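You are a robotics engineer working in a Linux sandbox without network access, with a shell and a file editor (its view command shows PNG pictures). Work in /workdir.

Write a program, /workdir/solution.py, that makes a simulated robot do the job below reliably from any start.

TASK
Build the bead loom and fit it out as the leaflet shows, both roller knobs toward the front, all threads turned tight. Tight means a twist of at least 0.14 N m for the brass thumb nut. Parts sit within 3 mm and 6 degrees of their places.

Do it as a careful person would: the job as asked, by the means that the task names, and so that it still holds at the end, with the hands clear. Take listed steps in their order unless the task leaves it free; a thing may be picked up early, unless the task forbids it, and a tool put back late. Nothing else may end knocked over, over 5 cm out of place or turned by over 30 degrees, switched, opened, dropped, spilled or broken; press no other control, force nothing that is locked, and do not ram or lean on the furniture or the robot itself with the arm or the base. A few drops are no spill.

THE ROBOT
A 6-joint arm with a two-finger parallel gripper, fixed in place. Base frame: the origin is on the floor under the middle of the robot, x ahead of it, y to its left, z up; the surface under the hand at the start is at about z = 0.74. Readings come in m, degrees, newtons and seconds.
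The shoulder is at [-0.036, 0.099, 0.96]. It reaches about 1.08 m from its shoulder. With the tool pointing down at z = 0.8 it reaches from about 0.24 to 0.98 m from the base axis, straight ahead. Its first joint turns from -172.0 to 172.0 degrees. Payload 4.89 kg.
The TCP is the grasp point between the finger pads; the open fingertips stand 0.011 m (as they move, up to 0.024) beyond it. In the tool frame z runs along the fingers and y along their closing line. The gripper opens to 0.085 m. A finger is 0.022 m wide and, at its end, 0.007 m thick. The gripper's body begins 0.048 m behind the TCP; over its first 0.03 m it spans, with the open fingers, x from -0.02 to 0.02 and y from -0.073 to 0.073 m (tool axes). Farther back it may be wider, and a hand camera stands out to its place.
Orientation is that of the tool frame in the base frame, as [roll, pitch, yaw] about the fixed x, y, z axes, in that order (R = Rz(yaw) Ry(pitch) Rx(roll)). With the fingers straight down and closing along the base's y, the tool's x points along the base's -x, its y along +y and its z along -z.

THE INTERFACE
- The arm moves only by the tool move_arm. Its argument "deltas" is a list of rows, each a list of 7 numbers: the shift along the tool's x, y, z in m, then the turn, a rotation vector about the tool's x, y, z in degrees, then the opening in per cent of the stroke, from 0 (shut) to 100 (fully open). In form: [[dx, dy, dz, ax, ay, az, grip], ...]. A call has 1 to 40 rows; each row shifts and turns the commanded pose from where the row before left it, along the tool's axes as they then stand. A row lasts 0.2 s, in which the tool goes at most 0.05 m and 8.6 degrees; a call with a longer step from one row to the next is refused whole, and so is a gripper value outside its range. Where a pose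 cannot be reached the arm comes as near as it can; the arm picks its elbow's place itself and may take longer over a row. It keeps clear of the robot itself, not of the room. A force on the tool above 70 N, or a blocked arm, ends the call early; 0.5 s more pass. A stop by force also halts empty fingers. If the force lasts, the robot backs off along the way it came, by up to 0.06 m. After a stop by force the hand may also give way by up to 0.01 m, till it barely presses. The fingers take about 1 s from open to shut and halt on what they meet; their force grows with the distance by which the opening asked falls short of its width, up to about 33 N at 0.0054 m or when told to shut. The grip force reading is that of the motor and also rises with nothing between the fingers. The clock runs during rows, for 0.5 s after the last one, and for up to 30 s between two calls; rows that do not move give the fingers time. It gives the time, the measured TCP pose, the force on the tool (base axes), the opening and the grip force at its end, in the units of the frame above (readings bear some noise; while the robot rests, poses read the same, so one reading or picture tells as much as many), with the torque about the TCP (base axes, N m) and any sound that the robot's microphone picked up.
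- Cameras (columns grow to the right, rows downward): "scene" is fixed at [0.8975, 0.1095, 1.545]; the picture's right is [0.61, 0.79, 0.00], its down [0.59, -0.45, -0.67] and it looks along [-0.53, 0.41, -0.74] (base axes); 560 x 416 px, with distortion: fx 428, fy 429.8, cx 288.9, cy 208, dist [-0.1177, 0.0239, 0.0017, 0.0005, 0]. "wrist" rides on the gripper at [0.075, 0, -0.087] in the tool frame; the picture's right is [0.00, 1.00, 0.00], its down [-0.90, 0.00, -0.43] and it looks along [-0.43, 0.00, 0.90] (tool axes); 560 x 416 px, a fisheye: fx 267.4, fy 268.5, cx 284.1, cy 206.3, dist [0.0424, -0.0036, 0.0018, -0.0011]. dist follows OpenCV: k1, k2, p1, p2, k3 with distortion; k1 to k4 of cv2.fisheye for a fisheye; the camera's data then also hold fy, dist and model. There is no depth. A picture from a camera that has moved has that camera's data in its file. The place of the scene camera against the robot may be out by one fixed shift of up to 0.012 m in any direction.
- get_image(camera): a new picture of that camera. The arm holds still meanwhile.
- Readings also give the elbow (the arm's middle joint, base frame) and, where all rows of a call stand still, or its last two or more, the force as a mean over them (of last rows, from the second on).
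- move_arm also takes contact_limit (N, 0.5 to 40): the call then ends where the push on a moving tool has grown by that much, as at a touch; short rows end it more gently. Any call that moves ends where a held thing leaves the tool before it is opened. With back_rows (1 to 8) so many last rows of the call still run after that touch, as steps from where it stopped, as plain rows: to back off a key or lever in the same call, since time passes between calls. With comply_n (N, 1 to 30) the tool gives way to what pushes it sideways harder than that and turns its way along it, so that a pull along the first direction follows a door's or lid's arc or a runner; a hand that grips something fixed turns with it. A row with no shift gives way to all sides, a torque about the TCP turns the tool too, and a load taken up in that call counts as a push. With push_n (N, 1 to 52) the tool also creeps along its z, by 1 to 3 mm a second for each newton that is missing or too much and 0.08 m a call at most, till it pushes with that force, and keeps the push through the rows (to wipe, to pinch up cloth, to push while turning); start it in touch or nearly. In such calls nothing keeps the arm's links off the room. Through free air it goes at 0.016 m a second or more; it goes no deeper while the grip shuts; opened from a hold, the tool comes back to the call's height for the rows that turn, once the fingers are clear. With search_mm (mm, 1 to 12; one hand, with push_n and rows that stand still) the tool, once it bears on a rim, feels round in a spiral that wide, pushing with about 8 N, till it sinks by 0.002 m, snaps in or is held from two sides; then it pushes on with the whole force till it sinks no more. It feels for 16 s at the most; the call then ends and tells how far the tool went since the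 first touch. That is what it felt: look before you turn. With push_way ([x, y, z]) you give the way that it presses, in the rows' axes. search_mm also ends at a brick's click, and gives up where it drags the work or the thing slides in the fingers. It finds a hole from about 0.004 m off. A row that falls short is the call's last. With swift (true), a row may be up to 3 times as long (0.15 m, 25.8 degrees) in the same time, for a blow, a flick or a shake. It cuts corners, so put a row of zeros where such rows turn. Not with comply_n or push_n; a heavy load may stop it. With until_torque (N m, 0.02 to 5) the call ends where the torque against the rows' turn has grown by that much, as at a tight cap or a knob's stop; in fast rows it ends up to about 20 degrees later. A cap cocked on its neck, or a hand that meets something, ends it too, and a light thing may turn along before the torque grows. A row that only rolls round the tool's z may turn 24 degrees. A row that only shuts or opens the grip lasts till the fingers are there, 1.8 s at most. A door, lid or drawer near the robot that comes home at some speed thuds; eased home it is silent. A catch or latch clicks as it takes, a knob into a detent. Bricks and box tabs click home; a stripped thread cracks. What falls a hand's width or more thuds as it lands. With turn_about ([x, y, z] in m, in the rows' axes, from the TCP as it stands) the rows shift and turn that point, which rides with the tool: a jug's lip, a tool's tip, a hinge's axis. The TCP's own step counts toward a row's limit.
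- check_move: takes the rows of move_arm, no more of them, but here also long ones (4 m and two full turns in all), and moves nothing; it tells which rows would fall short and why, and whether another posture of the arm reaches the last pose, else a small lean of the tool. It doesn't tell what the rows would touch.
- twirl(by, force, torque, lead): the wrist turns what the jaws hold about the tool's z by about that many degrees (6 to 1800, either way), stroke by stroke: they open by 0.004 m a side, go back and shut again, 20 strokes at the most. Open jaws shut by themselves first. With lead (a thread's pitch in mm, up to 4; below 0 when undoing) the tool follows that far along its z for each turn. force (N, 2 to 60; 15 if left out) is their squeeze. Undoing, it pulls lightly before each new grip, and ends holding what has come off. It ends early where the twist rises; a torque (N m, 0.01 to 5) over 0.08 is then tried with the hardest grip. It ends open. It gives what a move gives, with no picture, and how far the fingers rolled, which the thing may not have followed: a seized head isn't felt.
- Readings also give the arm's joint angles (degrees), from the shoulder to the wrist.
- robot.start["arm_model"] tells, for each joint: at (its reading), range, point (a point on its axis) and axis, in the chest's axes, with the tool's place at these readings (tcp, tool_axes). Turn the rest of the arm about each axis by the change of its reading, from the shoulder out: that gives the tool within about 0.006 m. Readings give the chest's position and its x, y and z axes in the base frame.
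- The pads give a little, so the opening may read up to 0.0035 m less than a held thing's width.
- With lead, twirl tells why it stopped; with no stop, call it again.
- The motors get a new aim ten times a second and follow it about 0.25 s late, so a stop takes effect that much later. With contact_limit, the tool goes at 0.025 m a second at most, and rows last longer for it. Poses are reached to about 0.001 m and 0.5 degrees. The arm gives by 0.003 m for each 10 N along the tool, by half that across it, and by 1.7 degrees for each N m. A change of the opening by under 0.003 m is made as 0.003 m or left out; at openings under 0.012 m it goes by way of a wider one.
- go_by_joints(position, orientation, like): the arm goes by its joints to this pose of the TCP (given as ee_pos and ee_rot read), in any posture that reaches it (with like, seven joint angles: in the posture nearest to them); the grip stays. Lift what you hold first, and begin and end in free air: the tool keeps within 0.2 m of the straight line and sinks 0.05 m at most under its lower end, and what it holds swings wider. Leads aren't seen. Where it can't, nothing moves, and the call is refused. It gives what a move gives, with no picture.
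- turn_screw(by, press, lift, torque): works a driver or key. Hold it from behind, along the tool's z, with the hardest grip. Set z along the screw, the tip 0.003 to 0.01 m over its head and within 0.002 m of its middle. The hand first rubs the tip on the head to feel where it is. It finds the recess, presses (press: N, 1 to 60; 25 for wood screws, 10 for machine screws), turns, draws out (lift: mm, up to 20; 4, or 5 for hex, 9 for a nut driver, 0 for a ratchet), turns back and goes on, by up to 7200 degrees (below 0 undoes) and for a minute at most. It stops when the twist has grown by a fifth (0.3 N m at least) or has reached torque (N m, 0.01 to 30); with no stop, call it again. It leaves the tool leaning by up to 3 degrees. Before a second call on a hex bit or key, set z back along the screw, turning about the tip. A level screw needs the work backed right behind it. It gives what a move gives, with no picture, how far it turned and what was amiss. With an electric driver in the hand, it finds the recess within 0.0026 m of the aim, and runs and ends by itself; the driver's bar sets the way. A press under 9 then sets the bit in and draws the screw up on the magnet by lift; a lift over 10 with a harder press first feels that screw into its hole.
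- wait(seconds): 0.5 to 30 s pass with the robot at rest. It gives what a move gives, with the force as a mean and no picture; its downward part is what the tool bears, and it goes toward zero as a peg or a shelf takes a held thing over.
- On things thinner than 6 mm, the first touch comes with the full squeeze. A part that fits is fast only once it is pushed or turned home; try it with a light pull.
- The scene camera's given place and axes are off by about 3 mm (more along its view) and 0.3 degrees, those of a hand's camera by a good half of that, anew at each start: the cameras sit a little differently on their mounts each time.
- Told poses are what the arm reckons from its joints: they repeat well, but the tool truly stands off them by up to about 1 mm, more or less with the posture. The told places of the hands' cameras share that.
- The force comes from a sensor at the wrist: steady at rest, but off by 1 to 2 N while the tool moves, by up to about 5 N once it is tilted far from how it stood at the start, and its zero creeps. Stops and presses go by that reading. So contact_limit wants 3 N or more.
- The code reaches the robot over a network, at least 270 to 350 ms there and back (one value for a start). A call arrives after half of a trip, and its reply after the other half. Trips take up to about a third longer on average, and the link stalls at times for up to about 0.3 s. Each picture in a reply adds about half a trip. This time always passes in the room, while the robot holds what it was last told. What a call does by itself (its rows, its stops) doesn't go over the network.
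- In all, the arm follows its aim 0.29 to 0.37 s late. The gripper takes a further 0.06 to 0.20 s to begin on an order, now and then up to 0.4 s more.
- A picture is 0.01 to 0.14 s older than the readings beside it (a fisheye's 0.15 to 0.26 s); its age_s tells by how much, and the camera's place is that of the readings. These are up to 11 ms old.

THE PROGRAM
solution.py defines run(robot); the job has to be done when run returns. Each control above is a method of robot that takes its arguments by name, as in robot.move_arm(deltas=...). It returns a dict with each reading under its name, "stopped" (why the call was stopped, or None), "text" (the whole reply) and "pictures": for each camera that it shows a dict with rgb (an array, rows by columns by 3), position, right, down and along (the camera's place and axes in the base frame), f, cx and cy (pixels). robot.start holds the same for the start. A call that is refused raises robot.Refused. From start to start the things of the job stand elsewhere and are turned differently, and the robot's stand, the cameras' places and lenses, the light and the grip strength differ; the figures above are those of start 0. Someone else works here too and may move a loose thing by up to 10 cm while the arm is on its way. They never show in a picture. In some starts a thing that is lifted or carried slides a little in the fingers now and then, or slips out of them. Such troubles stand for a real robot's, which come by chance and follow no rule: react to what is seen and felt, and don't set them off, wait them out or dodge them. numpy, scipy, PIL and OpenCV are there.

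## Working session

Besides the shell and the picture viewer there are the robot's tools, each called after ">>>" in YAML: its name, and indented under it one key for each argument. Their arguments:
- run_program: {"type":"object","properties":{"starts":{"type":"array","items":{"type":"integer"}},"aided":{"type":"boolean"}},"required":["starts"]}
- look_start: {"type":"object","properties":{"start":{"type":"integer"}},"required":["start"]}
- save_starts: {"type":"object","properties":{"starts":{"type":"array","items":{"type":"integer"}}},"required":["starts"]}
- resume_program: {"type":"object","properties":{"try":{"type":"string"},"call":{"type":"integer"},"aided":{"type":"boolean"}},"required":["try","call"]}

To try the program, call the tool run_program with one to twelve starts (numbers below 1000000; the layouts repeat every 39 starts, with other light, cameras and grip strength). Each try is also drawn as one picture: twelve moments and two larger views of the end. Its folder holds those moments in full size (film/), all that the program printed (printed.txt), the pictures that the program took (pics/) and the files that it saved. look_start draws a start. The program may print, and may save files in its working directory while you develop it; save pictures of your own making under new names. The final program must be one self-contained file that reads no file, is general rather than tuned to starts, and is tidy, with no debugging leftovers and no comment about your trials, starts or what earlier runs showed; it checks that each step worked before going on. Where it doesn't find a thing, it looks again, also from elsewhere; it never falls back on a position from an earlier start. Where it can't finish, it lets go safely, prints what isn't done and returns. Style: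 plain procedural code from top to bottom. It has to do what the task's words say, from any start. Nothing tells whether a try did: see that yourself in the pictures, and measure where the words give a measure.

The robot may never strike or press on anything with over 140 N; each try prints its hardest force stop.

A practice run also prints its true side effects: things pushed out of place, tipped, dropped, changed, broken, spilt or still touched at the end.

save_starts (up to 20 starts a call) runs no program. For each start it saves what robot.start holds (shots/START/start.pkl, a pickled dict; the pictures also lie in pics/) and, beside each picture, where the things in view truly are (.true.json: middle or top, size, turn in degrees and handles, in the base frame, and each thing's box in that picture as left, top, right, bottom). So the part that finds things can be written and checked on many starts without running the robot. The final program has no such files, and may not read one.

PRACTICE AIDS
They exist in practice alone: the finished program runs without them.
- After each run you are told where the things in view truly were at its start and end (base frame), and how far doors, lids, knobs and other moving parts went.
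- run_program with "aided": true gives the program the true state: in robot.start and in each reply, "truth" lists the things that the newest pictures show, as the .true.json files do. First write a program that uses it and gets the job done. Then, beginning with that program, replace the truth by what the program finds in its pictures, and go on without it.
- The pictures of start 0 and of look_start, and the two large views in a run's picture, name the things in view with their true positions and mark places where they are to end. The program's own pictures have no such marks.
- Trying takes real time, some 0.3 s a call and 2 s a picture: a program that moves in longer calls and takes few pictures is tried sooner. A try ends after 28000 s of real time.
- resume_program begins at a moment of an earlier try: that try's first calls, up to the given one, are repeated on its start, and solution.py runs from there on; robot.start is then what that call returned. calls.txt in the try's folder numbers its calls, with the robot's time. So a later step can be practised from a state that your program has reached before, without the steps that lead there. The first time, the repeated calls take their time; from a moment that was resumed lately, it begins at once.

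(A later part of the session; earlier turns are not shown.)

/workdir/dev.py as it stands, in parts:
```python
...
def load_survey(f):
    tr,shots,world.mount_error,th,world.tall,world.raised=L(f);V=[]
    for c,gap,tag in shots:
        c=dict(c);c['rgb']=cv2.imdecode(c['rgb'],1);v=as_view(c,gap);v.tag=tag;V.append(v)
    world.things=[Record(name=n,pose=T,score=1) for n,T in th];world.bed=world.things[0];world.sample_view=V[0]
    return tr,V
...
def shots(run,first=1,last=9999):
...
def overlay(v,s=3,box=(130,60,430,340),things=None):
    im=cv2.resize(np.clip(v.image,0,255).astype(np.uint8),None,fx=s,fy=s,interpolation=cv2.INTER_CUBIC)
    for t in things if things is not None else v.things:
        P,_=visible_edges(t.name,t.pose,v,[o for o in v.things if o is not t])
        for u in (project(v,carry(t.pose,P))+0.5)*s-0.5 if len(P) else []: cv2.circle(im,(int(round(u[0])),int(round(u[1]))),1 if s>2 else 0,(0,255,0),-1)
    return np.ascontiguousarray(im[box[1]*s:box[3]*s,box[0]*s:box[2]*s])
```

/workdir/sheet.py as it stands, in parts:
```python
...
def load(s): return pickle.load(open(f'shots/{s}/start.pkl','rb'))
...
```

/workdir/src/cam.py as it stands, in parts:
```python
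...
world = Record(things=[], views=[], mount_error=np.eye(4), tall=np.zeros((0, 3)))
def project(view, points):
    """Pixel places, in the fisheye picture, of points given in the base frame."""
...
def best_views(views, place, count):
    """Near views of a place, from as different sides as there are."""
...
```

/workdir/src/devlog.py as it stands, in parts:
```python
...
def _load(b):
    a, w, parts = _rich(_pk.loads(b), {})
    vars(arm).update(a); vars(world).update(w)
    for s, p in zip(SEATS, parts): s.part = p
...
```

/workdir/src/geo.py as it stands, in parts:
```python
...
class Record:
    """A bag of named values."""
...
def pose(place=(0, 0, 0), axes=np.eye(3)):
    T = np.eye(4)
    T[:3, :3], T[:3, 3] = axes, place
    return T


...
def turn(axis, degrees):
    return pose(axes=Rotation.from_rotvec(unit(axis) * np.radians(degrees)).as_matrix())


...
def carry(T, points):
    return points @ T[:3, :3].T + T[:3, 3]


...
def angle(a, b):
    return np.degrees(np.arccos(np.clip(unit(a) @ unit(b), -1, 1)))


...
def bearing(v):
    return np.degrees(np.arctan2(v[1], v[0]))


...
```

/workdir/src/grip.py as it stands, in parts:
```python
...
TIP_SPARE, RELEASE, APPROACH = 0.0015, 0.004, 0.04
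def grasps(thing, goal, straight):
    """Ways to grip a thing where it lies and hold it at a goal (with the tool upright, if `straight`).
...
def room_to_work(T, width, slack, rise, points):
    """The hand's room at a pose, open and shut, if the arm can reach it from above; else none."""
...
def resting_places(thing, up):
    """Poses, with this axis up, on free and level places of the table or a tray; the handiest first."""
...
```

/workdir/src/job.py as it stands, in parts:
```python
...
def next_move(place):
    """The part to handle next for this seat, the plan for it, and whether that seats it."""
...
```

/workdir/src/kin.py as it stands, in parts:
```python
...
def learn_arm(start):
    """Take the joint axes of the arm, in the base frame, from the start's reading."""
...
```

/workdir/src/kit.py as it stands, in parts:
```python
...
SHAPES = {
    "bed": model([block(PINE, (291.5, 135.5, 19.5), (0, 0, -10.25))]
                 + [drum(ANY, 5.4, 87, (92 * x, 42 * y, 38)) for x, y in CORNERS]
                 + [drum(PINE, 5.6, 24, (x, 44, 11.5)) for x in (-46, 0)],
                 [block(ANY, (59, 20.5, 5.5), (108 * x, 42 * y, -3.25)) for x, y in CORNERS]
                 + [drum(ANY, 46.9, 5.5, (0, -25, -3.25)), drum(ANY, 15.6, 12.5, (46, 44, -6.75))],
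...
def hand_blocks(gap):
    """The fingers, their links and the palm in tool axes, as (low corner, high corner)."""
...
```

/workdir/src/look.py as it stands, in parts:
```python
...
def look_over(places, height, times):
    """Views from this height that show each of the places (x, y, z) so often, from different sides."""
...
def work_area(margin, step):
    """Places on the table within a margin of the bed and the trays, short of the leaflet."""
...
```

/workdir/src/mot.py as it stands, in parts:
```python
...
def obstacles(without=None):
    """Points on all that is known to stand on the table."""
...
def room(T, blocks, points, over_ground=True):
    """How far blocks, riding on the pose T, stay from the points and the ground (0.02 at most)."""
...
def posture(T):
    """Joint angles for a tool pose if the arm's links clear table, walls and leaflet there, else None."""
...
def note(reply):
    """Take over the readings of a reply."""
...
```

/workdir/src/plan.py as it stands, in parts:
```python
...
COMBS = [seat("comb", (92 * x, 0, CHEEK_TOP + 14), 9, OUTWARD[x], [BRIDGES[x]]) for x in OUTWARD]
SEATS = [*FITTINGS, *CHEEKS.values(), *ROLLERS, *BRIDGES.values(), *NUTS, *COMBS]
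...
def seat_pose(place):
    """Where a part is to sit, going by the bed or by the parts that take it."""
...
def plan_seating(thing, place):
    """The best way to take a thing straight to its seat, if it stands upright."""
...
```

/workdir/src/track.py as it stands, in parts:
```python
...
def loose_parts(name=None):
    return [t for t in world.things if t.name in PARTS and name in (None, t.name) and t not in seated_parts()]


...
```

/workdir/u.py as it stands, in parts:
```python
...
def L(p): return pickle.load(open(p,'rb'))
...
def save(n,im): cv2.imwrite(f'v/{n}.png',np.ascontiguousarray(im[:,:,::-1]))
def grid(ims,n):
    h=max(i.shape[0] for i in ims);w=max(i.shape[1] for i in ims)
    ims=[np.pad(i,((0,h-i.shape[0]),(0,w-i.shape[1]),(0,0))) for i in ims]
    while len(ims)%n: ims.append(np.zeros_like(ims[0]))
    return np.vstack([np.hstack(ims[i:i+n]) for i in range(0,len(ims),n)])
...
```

```bash
cd /workdir; sort -k2 -n mon.txt | tail -5; wc -l mon.txt; ls -la runs/014_start27 runs/014_start15 | head -70; tail -5 runs/014_start27/log.txt; tail -5 runs/014_start15/log.txt; tail -3 runs/014_start27/calls.txt; cat runs/014_start27/printed.txt | tail
```

```text
00:38:50 2319 4 3 438 4 3 449 4 3 441 4 3 430 4 3 440 
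00:39:20 2319 4 3 438 4 3 449 4 3 441 4 3 430 4 3 440 
00:39:50 2319 4 3 438 4 3 449 4 3 441 4 3 430 4 3 440 
00:36:39 2322 4 3 438 4 3 449 4 3 441 4 3 430 4 3 440 
00:39:30 2322 4 3 438 4 3 449 4 3 441 4 3 430 4 3 440 
120 mon.txt
runs/014_start15:
total 32648
drwxr-xr-x  4 agent agent     4096 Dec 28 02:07 .
drwxr-xr-x 31 agent agent     4096 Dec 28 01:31 ..
drwxr-xr-x  2 agent agent    20480 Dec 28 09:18 .link
-rw-r--r--  1 agent agent    12003 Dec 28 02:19 log.txt
drwxr-xr-x  2 agent agent    12288 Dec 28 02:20 pics
-rw-r--r--  1 agent agent      117 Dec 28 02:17 printed.txt
-rw-r--r--  1 agent agent 31014013 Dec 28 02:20 shots.pkl
-rw-r--r--  1 agent agent    86211 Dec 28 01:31 solution.py
-rw-r--r--  1 agent agent   320638 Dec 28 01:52 state129.pkl
-rw-r--r--  1 agent agent   320639 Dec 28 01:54 state142.pkl
-rw-r--r--  1 agent agent   320643 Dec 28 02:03 state189.pkl
-rw-r--r--  1 agent agent   320647 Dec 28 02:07 state202.pkl
-rw-r--r--  1 agent agent   320283 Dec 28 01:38 state57.pkl
-rw-r--r--  1 agent agent   320475 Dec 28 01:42 state69.pkl
-rw-r--r--  1 agent agent   320476 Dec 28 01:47 state82.pkl

runs/014_start27:
total 17512
drwxr-xr-x  4 agent agent     4096 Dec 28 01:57 .
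drwxr-xr-x 31 agent agent     4096 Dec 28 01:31 ..
drwxr-xr-x  2 agent agent    12288 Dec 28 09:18 .link
-rw-r--r--  1 agent agent     7892 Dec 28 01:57 log.txt
drwxr-xr-x  2 agent agent     4096 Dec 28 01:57 pics
-rw-r--r--  1 agent agent        0 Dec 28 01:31 printed.txt
-rw-r--r--  1 agent agent 15624499 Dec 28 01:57 shots.pkl
-rw-r--r--  1 agent agent    86211 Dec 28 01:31 solution.py
-rw-r--r--  1 agent agent   309911 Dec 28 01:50 state109.pkl
-rw-r--r--  1 agent agent   309915 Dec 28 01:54 state122.pkl
-rw-r--r--  1 agent agent   309919 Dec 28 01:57 state135.pkl
-rw-r--r--  1 agent agent   309555 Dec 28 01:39 state59.pkl
-rw-r--r--  1 agent agent   309747 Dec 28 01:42 state71.pkl
-rw-r--r--  1 agent agent   309748 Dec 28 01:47 state84.pkl
-rw-r--r--  1 agent agent   309910 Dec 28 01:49 state97.pkl
[ 380.9  1415 #131 p46]    stopped: stopped in row 14: the force on the tool changed by as much as was ask [-0.4, 0.0, 0.7]
[ 380.9  1415 #131 p46]    nut lowered [ 0.4 -0.4  8.4 -4.2  0.6  4.5] [-0.4, 0.0, 0.7]
[ 400.6  1522 #132 p46]    twirl [   0.4   -0.5    5.3   19.5   88.5 2092.2] the grip shut on nothing time: 400.6 | ee_pos: [0.5991, -0.1592, 0.8674] | ee_rot: [-177.8, -1.4, -161.5] | contact_force: [-0.4, 0.0, 0.1] | mean force: [-0.39, 0.06, 0.28] | torque: [0.0, -0.07, 0.01] | finger_gap: 0.0 | grip_force: 31.6 | joint angles: [-29.1, 19.9, 0.0, 110.0, 130.6, 92.5, -47.6] | elbow: [0.19, -0.064, 1.36] | chest position: [-0.0002, -0.0001, 0.9602] | chest axes: [[1.0, 0.0, 0.0], [0.0, 1.0, 0.0], [0.0, 0.0, 1.0]] | fingers rolled: 60.0 | strokes: 1 | stopped: the grip shut on nothing
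[ 404.6  1532 #135 p47] seated nut 0.0 [ 0.3  0.1  0.6  9.8  8.2 -0. ]
[ 404.6  1532 #135 p47] CHECKPOINT 6
[ 650.7  2769 #226 p75] hold comb 0.49 [-0.5 -0.2 -0.   0.3  2.  -1.5]
[ 650.7  2769 #226 p75]      free 0.49 [-0.4 -0.2 -0.   0.3  6.7 -1.5]
[ 654.9  2784 #227 p75]    stopped: stopped in row 14: the force on the tool changed by as much as was ask [0.9, 0.2, 1.7]
[ 654.9  2784 #227 p75]    down [ 0.2  0.1  1.  -1.2 -2.7 -3.2]
[ 687.8  2869 #241 p79] review loom 0.67 [-0.8  4.2  0.1 -0.1  0.1 33. ]tail: cannot open 'runs/014_start27/calls.txt' for reading: No such file or directory
```

```bash
cd /workdir; cat > t20.py <<'E'
from dev import *
import resource
rss=lambda:resource.getrusage(resource.RUSAGE_SELF).ru_maxrss//1024
print('base',rss())
st=L('shots/27/start.pkl');learn_arm(st);note(st)
_load(open(sorted(glob.glob('runs/014_start27/state*.pkl'),key=os.path.getmtime)[-1],'rb').read())
print([ (s.name) for s in SEATS if s.part])
t=time.time()
try:
    r=next_move(COMBS[0]);print(r[0].name,r[1].merit,r[2],r[0].studied)
except Setback as e: print(e)
print('next_move',time.time()-t,rss())
look_from=lambda tools:tools
import dev
dev.look_from=look_from
t=time.time();print(len(look_over(work_area(0.1,0.04),0.91,3)),time.time()-t,rss())
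t=time.time();print(len(look_over(work_area(0.23,0.04),0.91,4)),time.time()-t,rss())
t=time.time();print(len(look_over(work_area(0.11,0.03),0.91,4)),time.time()-t,rss())
E
timeout 500 python3 t20.py
```

```text
base 82Traceback (most recent call last):
  File "/workdir/t20.py", line 6, in <module>
    _load(open(sorted(glob.glob('runs/014_start27/state*.pkl'),key=os.path.getmtime)[-1],'rb').read())
    ^^^^^
NameError: name '_load' is not defined. Did you mean: 'float'?
```

```bash
cd /workdir; sed -i 's/^import resource/import resource,dev;_load=dev._load/' t20.py; timeout 500 python3 t20.py; ls -la --time-style=full-iso runs/014_start27/pics | tail -3; ls -la --time-style=full-iso runs/014_start15/pics | tail -3; for s in 7 19; do tail -1 runs/014_start$s/log.txt | cut -c1-100; ls -la --time-style=full-iso runs/014_start$s/log.txt; done
```

```text
-rw-r--r-- 1 agent agent 295475 1970-01-01 00:00:00.000000000 +0000 158_wrist.png
-rw-r--r-- 1 agent agent    276 1970-01-01 00:00:00.000000000 +0000 165_wrist.json
-rw-r--r-- 1 agent agent 311904 1970-01-01 00:00:00.000000000 +0000 165_wrist.png
-rw-r--r-- 1 agent agent 366563 1970-01-01 00:00:00.000000000 +0000 288_wrist.png
-rw-r--r-- 1 agent agent    273 1970-01-01 00:00:00.000000000 +0000 290_wrist.json
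-rw-r--r-- 1 agent agent 361550 1970-01-01 00:00:00.000000000 +0000 290_wrist.png
[ 586.8  1960 #207 p84] SETBACK the cheek did not go into its seat
-rw-r--r-- 1 agent agent 5275 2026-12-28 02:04:38.775379772 +0000 runs/014_start7/log.txt
[ 558.8  2121 #189 p63] seated comb 0.7 [ -0.2   0.4   1.   13.1 -15.7  -4.4]
-rw-r--r-- 1 agent agent 10474 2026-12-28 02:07:19.589579862 +0000 runs/014_start19/log.txt
```

```bash
cd /workdir; sed -i '1a import faulthandler;faulthandler.dump_traceback_later(25,repeat=True)' t20.py; timeout 60 python3 -u t20.py 2>&1 | head -50
```

```text
base 82
['cheek', 'cheek', 'roller', 'bridge', 'nut', 'nut']
Timeout (0:00:25)!
Thread 0x00007f2161715780 (most recent call first):
  File "src/mot.py", line 34 in room
  File "src/grip.py", line 78 in room_to_work
  File "src/grip.py", line 93 in plan_transfer
  File "src/plan.py", line 50 in plan_seating
  File "src/plan.py", line 55 in <lambda>
  File "src/grip.py", line 114 in supposing
  File "src/grip.py", line 105 in plan_transfer
  File "src/grip.py", line 147 in plan_set_down
  File "src/plan.py", line 55 in plan_righting
  File "src/job.py", line 203 in next_move
  File "/workdir/t20.py", line 11 in <module>
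Timeout (0:00:25)!
Thread 0x00007f2161715780 (most recent call first):
  File "src/geo.py", line ??? in inverse
  <invalid frame>
```

```bash
cd /workdir; cat > t20.py <<'E'
from dev import *
import resource,dev;_load=dev._load
st=L('shots/27/start.pkl');learn_arm(st);note(st)
_load(open('runs/014_start27/state135.pkl','rb').read())
place=COMBS[0];goal=seat_pose(place)
print(goal[:3,3],world.bed.pose[:3,3],bearing(world.bed.pose[:3,0]))
for t in loose_parts('comb'):
    print(t.pose[:3,3],angle(t.pose[:3,2],Z))
    pts=obstacles(t)
    t0=time.time();g=grasps(t,goal,True);print(len(g),time.time()-t0)
    for m,G,w in g[:40:3]:
        print(round(m,2),w,G[:3,3]*1e3,room_to_work(t.pose@G,w,.007,.04,pts),[round(room_to_work(goal@turn(Z,h)@G,w,RELEASE,.04,pts),4) for h in (0,180)],[posture(goal@turn(Z,h)@G) is not None for h in (0,180)])
E
timeout 100 python3 -u t20.py 2>&1 | head -50; cat runs/014_start19/log.txt | cut -c1-330 | tail -42
```

```text
[ 0.6387 -0.1723  0.8312] [ 0.6568 -0.0822  0.7601] -101.4617078317821
[ 0.5099 -0.4856  0.7435] 100.56523584347441
0 0.008851766586303711
[ 0.534  -0.4482  0.7618] 9.645206746547542
40 0.012371540069580078
4.72 0.006 [-0.      0.     22.5456] 0.0017284019848784124 [np.float64(0.0012), np.float64(0.0012)] [True, True]
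4.52 0.006 [ 0.     -4.     22.5456] 0.001647351228947512 [np.float64(0.0012), np.float64(0.0012)] [True, True]
4.51 0.006 [-0.      0.     24.5456] 0.003284769532407493 [np.float64(0.0032), np.float64(0.0032)] [True, True]
4.31 0.006 [ 0.     -4.     24.5456] 0.0032319103437567706 [np.float64(0.0032), np.float64(0.0032)] [True, True]
4.24 0.006 [-0.      0.     26.5456] 0.005231910343756772 [np.float64(0.0052), np.float64(0.0052)] [True, True]
4.04 0.006 [ 0.     -4.     26.5456] 0.00517905115510605 [np.float64(0.0052), np.float64(0.0052)] [True, True]
3.88 0.006 [-0.      0.     28.5456] 0.007231910343756774 [np.float64(0.0072), np.float64(0.0072)] [True, True]
3.68 0.006 [ 0.     -4.     28.5456] 0.007126191966455329 [np.float64(0.0072), np.float64(0.0072)] [True, True]
3.58 0.048 [-0.     -0.     19.0426] 0.001570769262697419 [np.float64(-0.0037), np.float64(-0.0037)] [True, True]
3.37 0.048 [-0.     -0.     21.0426] 0.0034897119079463634 [np.float64(-0.0037), np.float64(-0.0037)] [True, True]
3.11 0.006 [ 0.     -4.     30.5456] 0.009004208092941099 [np.float64(0.0092), np.float64(0.0092)] [True, True]
3.11 0.006 [-0.      4.     30.0456] 0.00873191034375672 [np.float64(0.0087), np.float64(0.0087)] [True, True]
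2.73 0.048 [-0.     -0.     25.0426] 0.006688874226267304 [np.float64(-0.0037), np.float64(-0.0037)] [True, True]
2.14 0.048 [-0.     -0.     27.0426] 0.00829272330893674 [np.float64(-0.0035), np.float64(-0.0035)] [True, True]
[ 381.1  1292 #136 p49] loom 0.54 [-0.3  0.1 -0.1 -0.3 -0.7 -0.4]
[ 388.9  1316 #138 p49]    stopped: stopped in row 24: the force on the tool changed by as much as was ask [1.0, -0.3, 0.9]
[ 388.9  1316 #138 p49]    lowered [ 0.3 -0.9  0.9 -4.3 -4.7  0.8] [1.0, -0.3, 0.9]
[ 392.7  1328 #141 p50] seated bridge 0.7 [ 0.5 -0.3  1.1 -4.9 -2.8 -1. ]
[ 392.7  1328 #141 p50] CHECKPOINT 4
[ 392.7  1330 #141 p50] PLAN True nut [ 0.8827 -0.178   0.7555] 3.02 0.022 [-0.     -0.     20.8364] lean 2 0 [0.7547 0.028  0.8362]
[ 405.5  1350 #144 p51] pick nut 0.54 [-0.   0.3 -0.   0.2  0.1  2.6]
[ 411.2  1360 #146 p51]    gap 0.0212 0.022 [-1.   0.2  0.7  1.3 -0.1 -0.7]
[ 417.8  1383 #149 p52] hold nut 0.35 [ 0.1  0.   0.  -0.1  0.3  0. ]
[ 417.8  1383 #149 p52]      free 0.54 [-3.9 -0.   4.9 -0.   9.6  0. ]
[ 417.8  1383 #149 p52]      free 0.54 [-3.8 -0.   4.8 -0.  13.  -0. ]
[ 417.8  1383 #149 p52]      free 0.54 [-4.3 -0.   5.4 -0.   7.7  0. ]
[ 417.8  1383 #149 p52] loom 0.79 [-0.2  0.2 -0.1 -0.1  0.5 -1.7]
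[ 423.7  1409 #151 p52]    stopped: stopped in row 14: the force on the tool changed by as much as was ask [0.3, 0.6, 0.5]
[ 423.7  1409 #151 p52]    nut lowered [-0.2  0.2  8.   0.8 -7.8 -1.1] [0.3, 0.6, 0.5]
[ 445.1  1531 #152 p52]    twirl [ -0.3  -0.4   5.1   1.2  -2.4 348. ] the grip shut on nothing time: 445.1 | ee_pos: [0.7498, 0.0276, 0.8681] | ee_rot: [180.0, 0.6, -160.1] | contact_force: [0.7, 0.7, 1.1] | mean force: [0.63, 0.7, 1.12] | torque: [-0.11, 0.09, -0.01] | finger_gap: 0.0 | grip_force: 30.7 | joint angles: [-9.0, 
[ 449.1  1543 #155 p53] seated nut 0.0 [-0.4  0.8  0.1  4.5  1.  -0. ]
[ 449.1  1543 #155 p53] CHECKPOINT 5
[ 449.1  1545 #155 p53] PLAN True nut [ 0.8558 -0.1032  0.7554] 3.1 0.022 [-0.      0.     20.8364] lean 3 0 [ 0.6951 -0.0314  0.8362]
[ 455.3  1560 #157 p54] pick nut 0.58 [ 0.2 -0.2  0.  -0.2 -0.2  1.5]
[ 460.9  1573 #159 p54]    gap 0.0216 0.022 [ 0.4 -0.7 -0.1  6.4 -0.1 -2.1]
[ 466.2  1598 #162 p55] hold nut 0.41 [-0.2  0.   0.   0.1  0.5  0. ]
[ 466.2  1598 #162 p55]      free 0.58 [-3.9  0.1  4.4  0.1 23.3 -0. ]
[ 466.2  1599 #162 p55]      free 0.58 [-4.1  0.1  4.7  0.1 26.1  0. ]
[ 466.2  1599 #162 p55] loom 0.75 [ 0.  -0.3  0.1 -0.  -0.  -1.3]
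[ 471.9  1626 #164 p55]    stopped: stopped in row 13: the force on the tool changed by as much as was ask [1.0, 0.6, 1.0]
[ 471.9  1626 #164 p55]    nut lowered [ 0.2 -0.2  9.  -3.2  2.5 -5.2] [1.0, 0.6, 1.0]
[ 493.4  1832 #165 p55]    twirl [   1.    -0.4    6.2  -16.7   17.3 1038.3] the grip shut on nothing time: 493.4 | ee_pos: [0.6932, -0.0294, 0.8678] | ee_rot: [-178.8, 0.5, -165.6] | contact_force: [0.2, 0.7, 1.2] | mean force: [0.39, 0.65, 0.97] | torque: [-0.1, 0.03, -0.01] | finger_gap: 0.0 | grip_force: 31.0 | joint angles:
[ 497.5  1846 #168 p56] seated nut 0.0 [-0.2  0.  -1.6  5.1  4.4 -0. ]
[ 497.5  1846 #168 p56] CHECKPOINT 6
[ 497.5  1847 #168 p56] PLAN True comb [ 0.8413 -0.2264  0.7616] 4.67 0.006 [-0.      0.     26.5456] lean 2 0 [ 0.7247 -0.0021  0.8312]
[ 525.3  1923 #177 p60] close comb [0.7041 0.7073] [ 0.3349  0.3568 -0.4748] 1
[ 525.3  1924 #177 p60] PLAN True comb [ 0.8417 -0.2261  0.7611] 4.7 0.006 [-0.      0.     26.5456] lean 1 0 [ 0.7247 -0.0021  0.8312]
[ 533.9  1947 #179 p61] pick comb 0.76 [-0.2 -0.1  0.   0.4  0.2 -6.8]
[ 539.6  1965 #181 p61]    gap 0.006 0.006 [ 0.1  0.   0.3  1.2 -0.2  3.3]
[ 548.6  2009 #184 p62] hold comb 0.53 [ 0.1  0.1 -0.  -0.3  1.4  0.7]
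[ 548.6  2009 #184 p62]      free 0.59 [ 0.6  0.1 -1.3 -0.4 56.9  0.8]
[ 548.6  2009 #184 p62] loom 0.53 [ 0.3  0.5  0.1 -0.3 -0.1  4.8]
[ 548.6  2009 #184 p62]    host 0.63 [ 0.6 -0.4  0.  -0.  -0.  -3.1]
[ 554.8  2085 #186 p62]    stopped: stopped in row 14: the force on the tool changed by as much as was ask [0.0, 0.6, 1.9]
[ 554.8  2085 #186 p62]    lowered [-0.1  0.2  2.6 -3.5  0.9 -0.5] [0.0, 0.6, 1.9]
[ 558.8  2121 #189 p63] seated comb 0.7 [ -0.2   0.4   1.   13.1 -15.7  -4.4]
```

```bash
cd /workdir; cat > t20.py <<'E'
from dev import *
import resource,dev;_load=dev._load
st=L('shots/27/start.pkl');learn_arm(st);note(st)
_load(open('runs/014_start27/state135.pkl','rb').read())
place=COMBS[0];goal=seat_pose(place)
t=loose_parts('comb')[1]
G=resting_places(t,Z);print(len(G),len(obstacles()))
for P in G[::20]:
    t.pose=P;t0=time.time();p=plan_seating(t,place);print(P[:3,3],p and p.merit,time.time()-t0,len(grasps(t,goal,True)),angle(goal[:3,2],Z))
pts=obstacles(t)
for m,G,w in grasps(t,goal,True)[:40:3]:
    print(round(m,2),w,G[:3,3]*1e3,room_to_work(t.pose@G,w,.007,.04,pts),[round(room_to_work(goal@turn(Z,h)@G,w,RELEASE,.04,pts),4) for h in (0,180)],room(t.pose@G, hand_blocks(w + 0.004), carry(t.pose,SHAPES['comb'].points), False))
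E
timeout 100 python3 -u t20.py 2>&1 | head -50
```

```text
144 17063
[ 0.4888 -0.1662  0.751 ] None 0.6474659442901611 40 0.15291392429857356
[ 0.4888 -0.1302  0.751 ] None 0.6577720642089844 40 0.15291392429857356
[ 0.5008 -0.0942  0.751 ] None 0.6311273574829102 40 0.15291392429857356
[ 0.5008 -0.0582  0.751 ] None 0.6309452056884766 40 0.15291392429857356
[ 0.5128 -0.0222  0.751 ] None 0.6198770999908447 40 0.15291392429857356
[0.5248 0.0138 0.751 ] None 0.6508774757385254 40 0.15291392429857356
[0.5248 0.0498 0.751 ] None 0.7275760173797607 40 0.15291392429857356
[0.5368 0.0858 0.751 ] None 0.6281638145446777 40 0.15291392429857356
5.64 0.006 [-0.      0.     14.5456] 0.015 [np.float64(-0.0029), np.float64(-0.0029)] 0.0020499999999387215
5.64 0.006 [-0.      0.     16.5456] 0.015 [np.float64(-0.0029), np.float64(-0.0029)] 0.002049999999979555
5.44 0.006 [ 0.     -4.     16.0456] 0.015 [np.float64(-0.0029), np.float64(-0.0029)] 0.0020499999999198434
5.44 0.006 [ 0.     -4.     14.0456] 0.015 [np.float64(-0.0029), np.float64(-0.0029)] 0.002049999999973285
5.44 0.006 [-0.      4.     16.5456] 0.015 [np.float64(-0.0029), np.float64(-0.0029)] 0.0020499999999198755
5.41 0.006 [-0.      0.     20.5456] 0.015 [np.float64(-0.0008), np.float64(-0.0008)] 0.002049999999979564
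5.36 0.006 [-0.      4.     18.5456] 0.015 [np.float64(-0.0028), np.float64(-0.0028)] 0.0020499999999198737
5.24 0.006 [-0.      0.     22.5456] 0.015 [np.float64(0.0012), np.float64(0.0012)] 0.0020499999999795604
5.21 0.006 [-0.      4.     20.5456] 0.015 [np.float64(-0.0008), np.float64(-0.0008)] 0.002049999999919884
5.04 0.006 [ 0.     -4.     22.0456] 0.015 [np.float64(0.0007), np.float64(0.0007)] 0.00204999999997328
4.22 0.048 [-0.     -0.     11.5426] 0.015 [np.float64(-0.0037), np.float64(-0.0037)] 0.0019999815083839648
4.11 0.048 [-0.     -0.     13.5426] 0.015 [np.float64(-0.0037), np.float64(-0.0037)] 0.0019999815083929576
3.83 0.048 [-0.     -0.     17.5426] 0.015 [np.float64(-0.0037), np.float64(-0.0037)] 0.0019999815083838537
3.66 0.048 [-0.     -0.     19.5426] 0.015 [np.float64(-0.0037), np.float64(-0.0037)] 0.0019999815083930686
```

```bash
cd /workdir; cat > t21.py <<'E'
from dev import *
ims=[]
for run,ps in (('014_start19',(52,55)),('014_start27',(43,46))):
    S=shots(run,ps[0],ps[1])
    for p in ps:
        v=S[p];c=project(v,v.held.pose[:3,3]).astype(int);box=(c[0]-45,c[1]-45,c[0]+45,c[1]+45)
        ims+=[overlay(v,5,box,[]),overlay(v,5,box,[v.held])]
save(grid(ims,4),'a')
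E
python3 t21.py; cat u.py
```

```text
from base import *
def L(p): return pickle.load(open(p,'rb'))
def W(p): return L(p)['pictures']['wrist']
def ortho(c,O,U,V,w,h,res=0.0003):
    xs=(np.arange(int(w/res))+0.5)*res-w/2; ys=(np.arange(int(h/res))+0.5)*res-h/2
    P=np.asarray(O)+xs[None,:,None]*np.asarray(U,float)+ys[:,None,None]*np.asarray(V,float)
    uv=project(c,P).astype(np.float32)
    return cv2.remap(c['rgb'],uv[...,0],uv[...,1],cv2.INTER_CUBIC)
def save(n,im): cv2.imwrite(f'v/{n}.png',np.ascontiguousarray(im[:,:,::-1]))
def grid(ims,n):
    h=max(i.shape[0] for i in ims);w=max(i.shape[1] for i in ims)
    ims=[np.pad(i,((0,h-i.shape[0]),(0,w-i.shape[1]),(0,0))) for i in ims]
    while len(ims)%n: ims.append(np.zeros_like(ims[0]))
    return np.vstack([np.hstack(ims[i:i+n]) for i in range(0,len(ims),n)])
def ruled(c,O,U,V,w,h,res,step=0.01,gain=1.0):
    im=np.clip(ortho(c,O,U,V,w,h,res)*gain,0,255).astype(np.uint8)
    H,Wd=im.shape[:2]
    for k in range(-30,31):
        x=int(round((k*step+w/2)/res)); y=int(round((k*step+h/2)/res))
        if 0<=x<Wd:
            im[::4,x]=(0,255,255); cv2.putText(im,str(int(round(k*step*1000))),(x+1,10),0,0.35,(255,0,0),1)
        if 0<=y<H:
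            im[y,::4]=(0,255,255); cv2.putText(im,str(int(round(-k*step*1000))),(1,y-1),0,0.35,(255,0,0),1)
    return im
def rz(a): return Rot.from_euler('z',a,degrees=True).as_matrix()
def flow(ims,width=1500):
    rows=[[]]
    for i in ims:
        i=i[:,:width]
        if sum(k.shape[1]+2 for k in rows[-1])+i.shape[1]>width and rows[-1]: rows.append([])
        rows[-1].append(i)
    R=[np.hstack([np.pad(i,((0,max(k.shape[0] for k in r)-i.shape[0]+2),(0,2),(0,0))) for i in r]) for r in rows]
    w=max(r.shape[1] for r in R)
    return np.vstack([np.pad(r,((0,0),(0,w-r.shape[1]),(0,0))) for r in R])Traceback (most recent call last):
  File "/workdir/t21.py", line 8, in <module>
    save(grid(ims,4),'a')
    ~~~~^^^^^^^^^^^^^^^^^
  File "/workdir/u.py", line 9, in save
    def save(n,im): cv2.imwrite(f'v/{n}.png',np.ascontiguousarray(im[:,:,::-1]))
                                                                  ~~^^^^^^^^^^
TypeError: string indices must be integers, not 'tuple'
```

View /workdir/v/a.png

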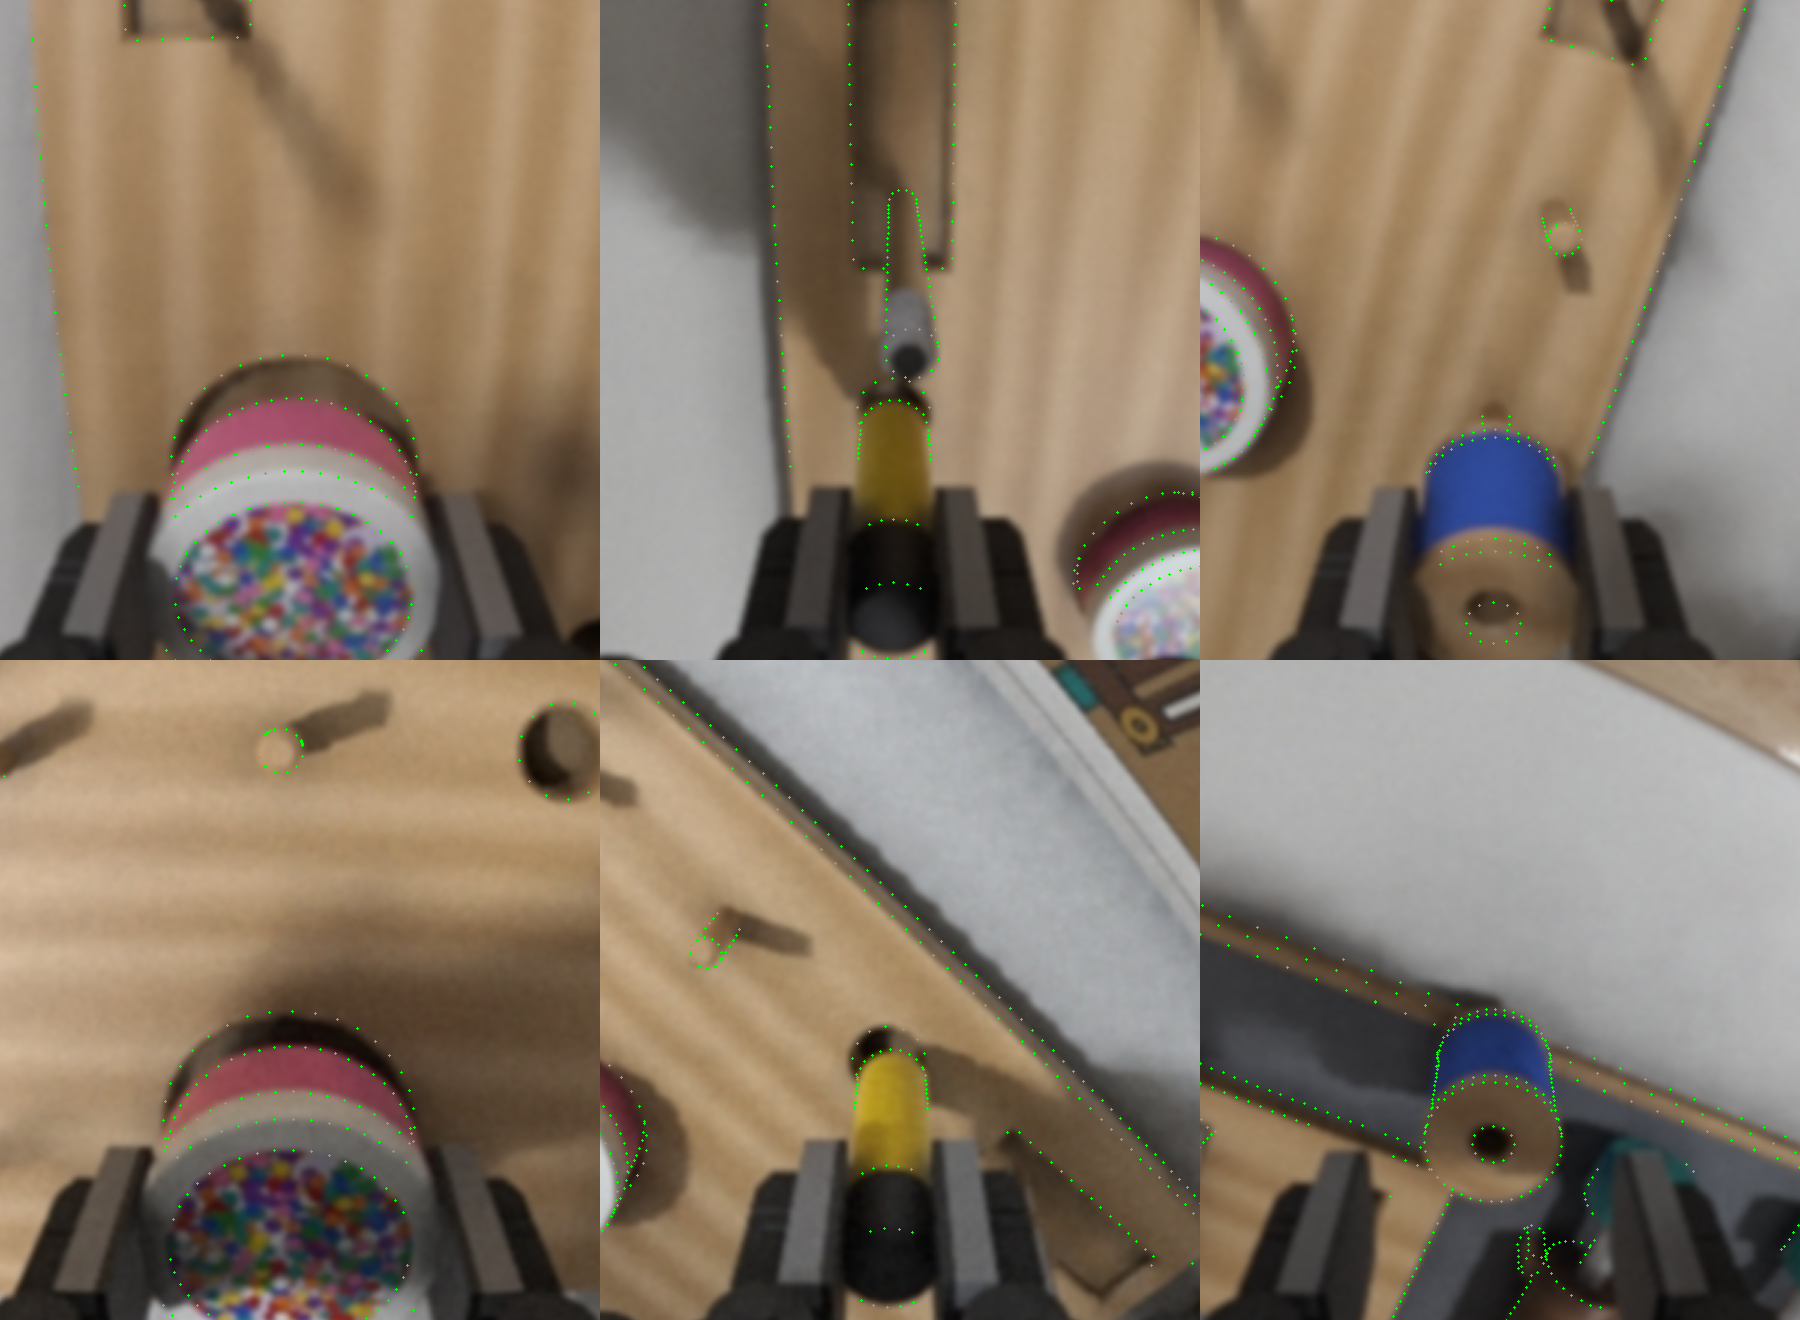

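```bash
cd /workdir; sed -i "s/save(grid(ims,4),'a')/save('a',grid(ims,4))/; s/overlay(v,5,/overlay(v,4,/g" t21.py; python3 t21.py
```

```text
(no output)
```

View /workdir/v/a.png

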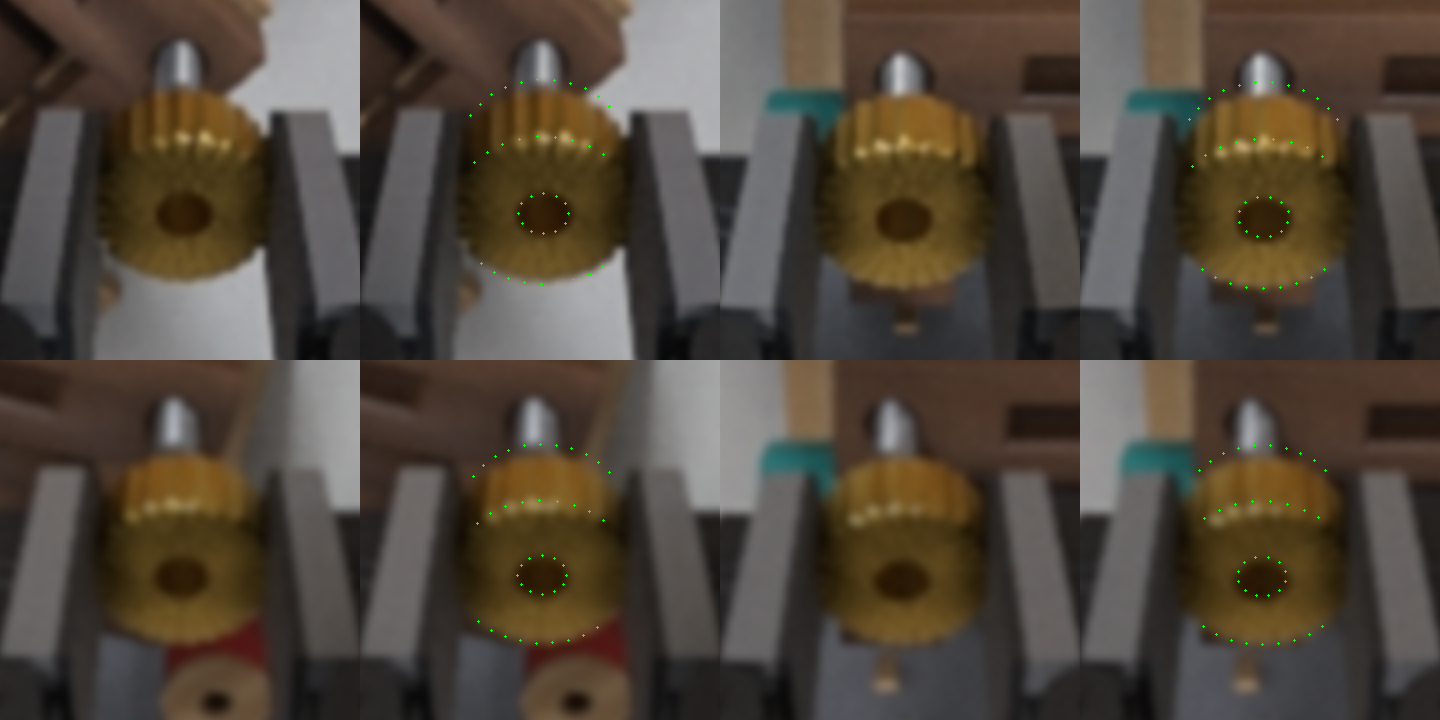

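```bash
cd /workdir; cat > t22.py <<'E'
from dev import *
for s in range(39):
    tr=json.load(open(glob.glob(f'shots/{s}/pics/*scene.true.json')[0]))
    tr=tr if isinstance(tr,list) else tr.get('things',tr)
    for x in tr:
        if 'nut' in x['name']: print(s,x.get('tilt'),x['size'],x['centre'],end=' | ')
print()
ims=[]
for f in sorted(glob.glob('runs/01[01]_start*')):
    if not os.path.exists(f+'/things.pkl'): continue
    tr,V=load_survey(f+'/survey.pkl');th=[Record(name=n,pose=T,score=s) for n,T,s in L(f+'/things.pkl')]
    for t in th:
        if t.name=='nut':
            print(f,round(t.score,2),round(angle(t.pose[:3,2],Z)),t.pose[:3,3])
            if angle(t.pose[:3,2],Z)>8:
                for v in best_views(V,t.pose[:3,3],4):
                    c=project(v,t.pose[:3,3]).astype(int)
                    ims.append(cv2.resize(np.clip(v.image[max(0,c[1]-20):c[1]+20,max(0,c[0]-20):c[0]+20]*1.3,0,255).astype(np.uint8),None,fx=6,fy=6,interpolation=cv2.INTER_CUBIC))
if ims: save('a',grid(ims,6))
E
python3 t22.py
```

```text
0 0 [0.022, 0.022, 0.014] [0.665, 0.478, 0.755] | 1 0 [0.022, 0.022, 0.014] [0.747, 0.437, 0.755] | 2 0 [0.022, 0.022, 0.014] [0.756, 0.261, 0.755] | 3 90 [0.022, 0.022, 0.014] [0.536, 0.454, 0.751] | 4 15 [0.022, 0.022, 0.014] [0.749, 0.256, 0.749] | 5 0 [0.022, 0.022, 0.014] [0.622, 0.442, 0.755] | 6 90 [0.022, 0.022, 0.014] [0.547, 0.435, 0.751] | 7 0 [0.022, 0.022, 0.014] [0.507, 0.612, 0.755] | 8 0 [0.022, 0.022, 0.014] [0.747, 0.434, 0.755] | 9 15 [0.022, 0.022, 0.014] [0.503, 0.729, 0.749] | 10 15 [0.022, 0.022, 0.014] [0.784, 0.429, 0.749] | 11 180 [0.022, 0.022, 0.014] [0.756, 0.494, 0.747] | 12 0 [0.022, 0.022, 0.014] [0.778, 0.017, 0.755] | 13 0 [0.022, 0.022, 0.014] [0.729, -0.052, 0.755] | 14 0 [0.022, 0.022, 0.014] [0.687, 0.537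, 0.755] | 15 0 [0.022, 0.022, 0.014] [0.792, 0.439, 0.755] | 16 0 [0.022, 0.022, 0.014] [0.725, -0.265, 0.755] | 17 0 [0.022, 0.022, 0.014] [0.594, 0.486, 0.755] | 18 0 [0.022, 0.022, 0.014] [0.528, 0.573, 0.755] | 19 90 [0.022, 0.022, 0.014] [0.783, -0.046, 0.751] | 20 0 [0.022, 0.022, 0.014] [0.72, 0.599, 0.755] | 21 0 [0.022, 0.022, 0.014] [0.683, 0.423, 0.755] | 22 0 [0.022, 0.022, 0.014] [0.615, 0.538, 0.755] | 23 0 [0.022, 0.022, 0.014] [0.494, -0.523, 0.755] | 24 15 [0.022, 0.022, 0.014] [0.807, 0.406, 0.749] | 25 0 [0.022, 0.022, 0.014] [0.773, 0.616, 0.755] | 25 0 [0.022, 0.022, 0.014] [0.756, 0.455, 0.755] | 26 0 [0.022, 0.022, 0.014] [0.631, 0.651, 0.747] | 27 0 [0.022, 0.022, 0.014] [0.637, -0.287, 0.755] | 28 0 [0.022, 0.022, 0.014] [0.672, 0.679, 0.755] | 29 0 [0.022, 0.022, 0.014] [0.702, 0.574, 0.755] | 30 0 [0.022, 0.022, 0.014] [0.504, 0.578, 0.755] | 31 0 [0.022, 0.022, 0.014] [0.837, 0.427, 0.755] | 32 0 [0.022, 0.022, 0.014] [0.687, 0.487, 0.755] | 33 0 [0.022, 0.022, 0.014] [0.636, 0.392, 0.755] | 34 0 [0.022, 0.022, 0.014] [0.629, 0.509, 0.755] | 35 15 [0.022, 0.022, 0.014] [0.834, 0.342, 0.749] | 36 15 [0.022, 0.022, 0.014] [0.546, 0.422, 0.749] | 37 15 [0.022, 0.022, 0.014] [0.646, 0.459, 0.749] | 38 0 [0.022, 0.022, 0.014] [0.733, 0.586, 0.755] | 
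runs/010_start14 0.62 0 [0.7915 0.537  0.7562]
runs/010_start14 0.57 0 [0.8034 0.494  0.7562]
runs/010_start14 0.56 0 [0.6874 0.5372 0.756 ]
runs/010_start14 0.54 19 [0.651  0.3576 0.7497]
runs/011_start21 0.62 0 [0.7265 0.3773 0.7561]
runs/011_start21 0.59 0 [0.6835 0.4235 0.7563]
runs/011_start21 0.57 0 [0.6194 0.4095 0.7563]
runs/011_start21 0.49 3 [0.7899 0.4072 0.7444]
runs/011_start24 0.66 16 [0.683  0.6841 0.75  ]
runs/011_start24 0.59 17 [0.8073 0.4059 0.7501]
runs/011_start24 0.57 2 [0.7571 0.5503 0.7564]
runs/011_start24 0.46 90 [0.5866 0.5505 0.7512]
runs/011_start37 0.59 14 [0.8839 0.5301 0.7493]
runs/011_start37 0.53 19 [0.6463 0.4595 0.7502]
runs/011_start37 0.52 0 [0.6876 0.6235 0.7555]
runs/011_start37 0.44 90 [0.7899 0.4013 0.7523]
runs/011_start4 0.62 15 [0.7495 0.2551 0.75  ]
runs/011_start4 0.61 15 [0.597  0.286  0.7504]
runs/011_start4 0.61 17 [0.7449 0.5329 0.7493]
runs/011_start4 0.53 0 [0.6958 0.4822 0.7554]
runs/011_start8 0.59 0 [0.7467 0.4347 0.7558]
runs/011_start8 0.58 0 [0.7256 0.4829 0.7557]
runs/011_start8 0.57 0 [0.7707 0.4788 0.7558]
runs/011_start8 0.55 0 [0.8196 0.4768 0.7556]
```

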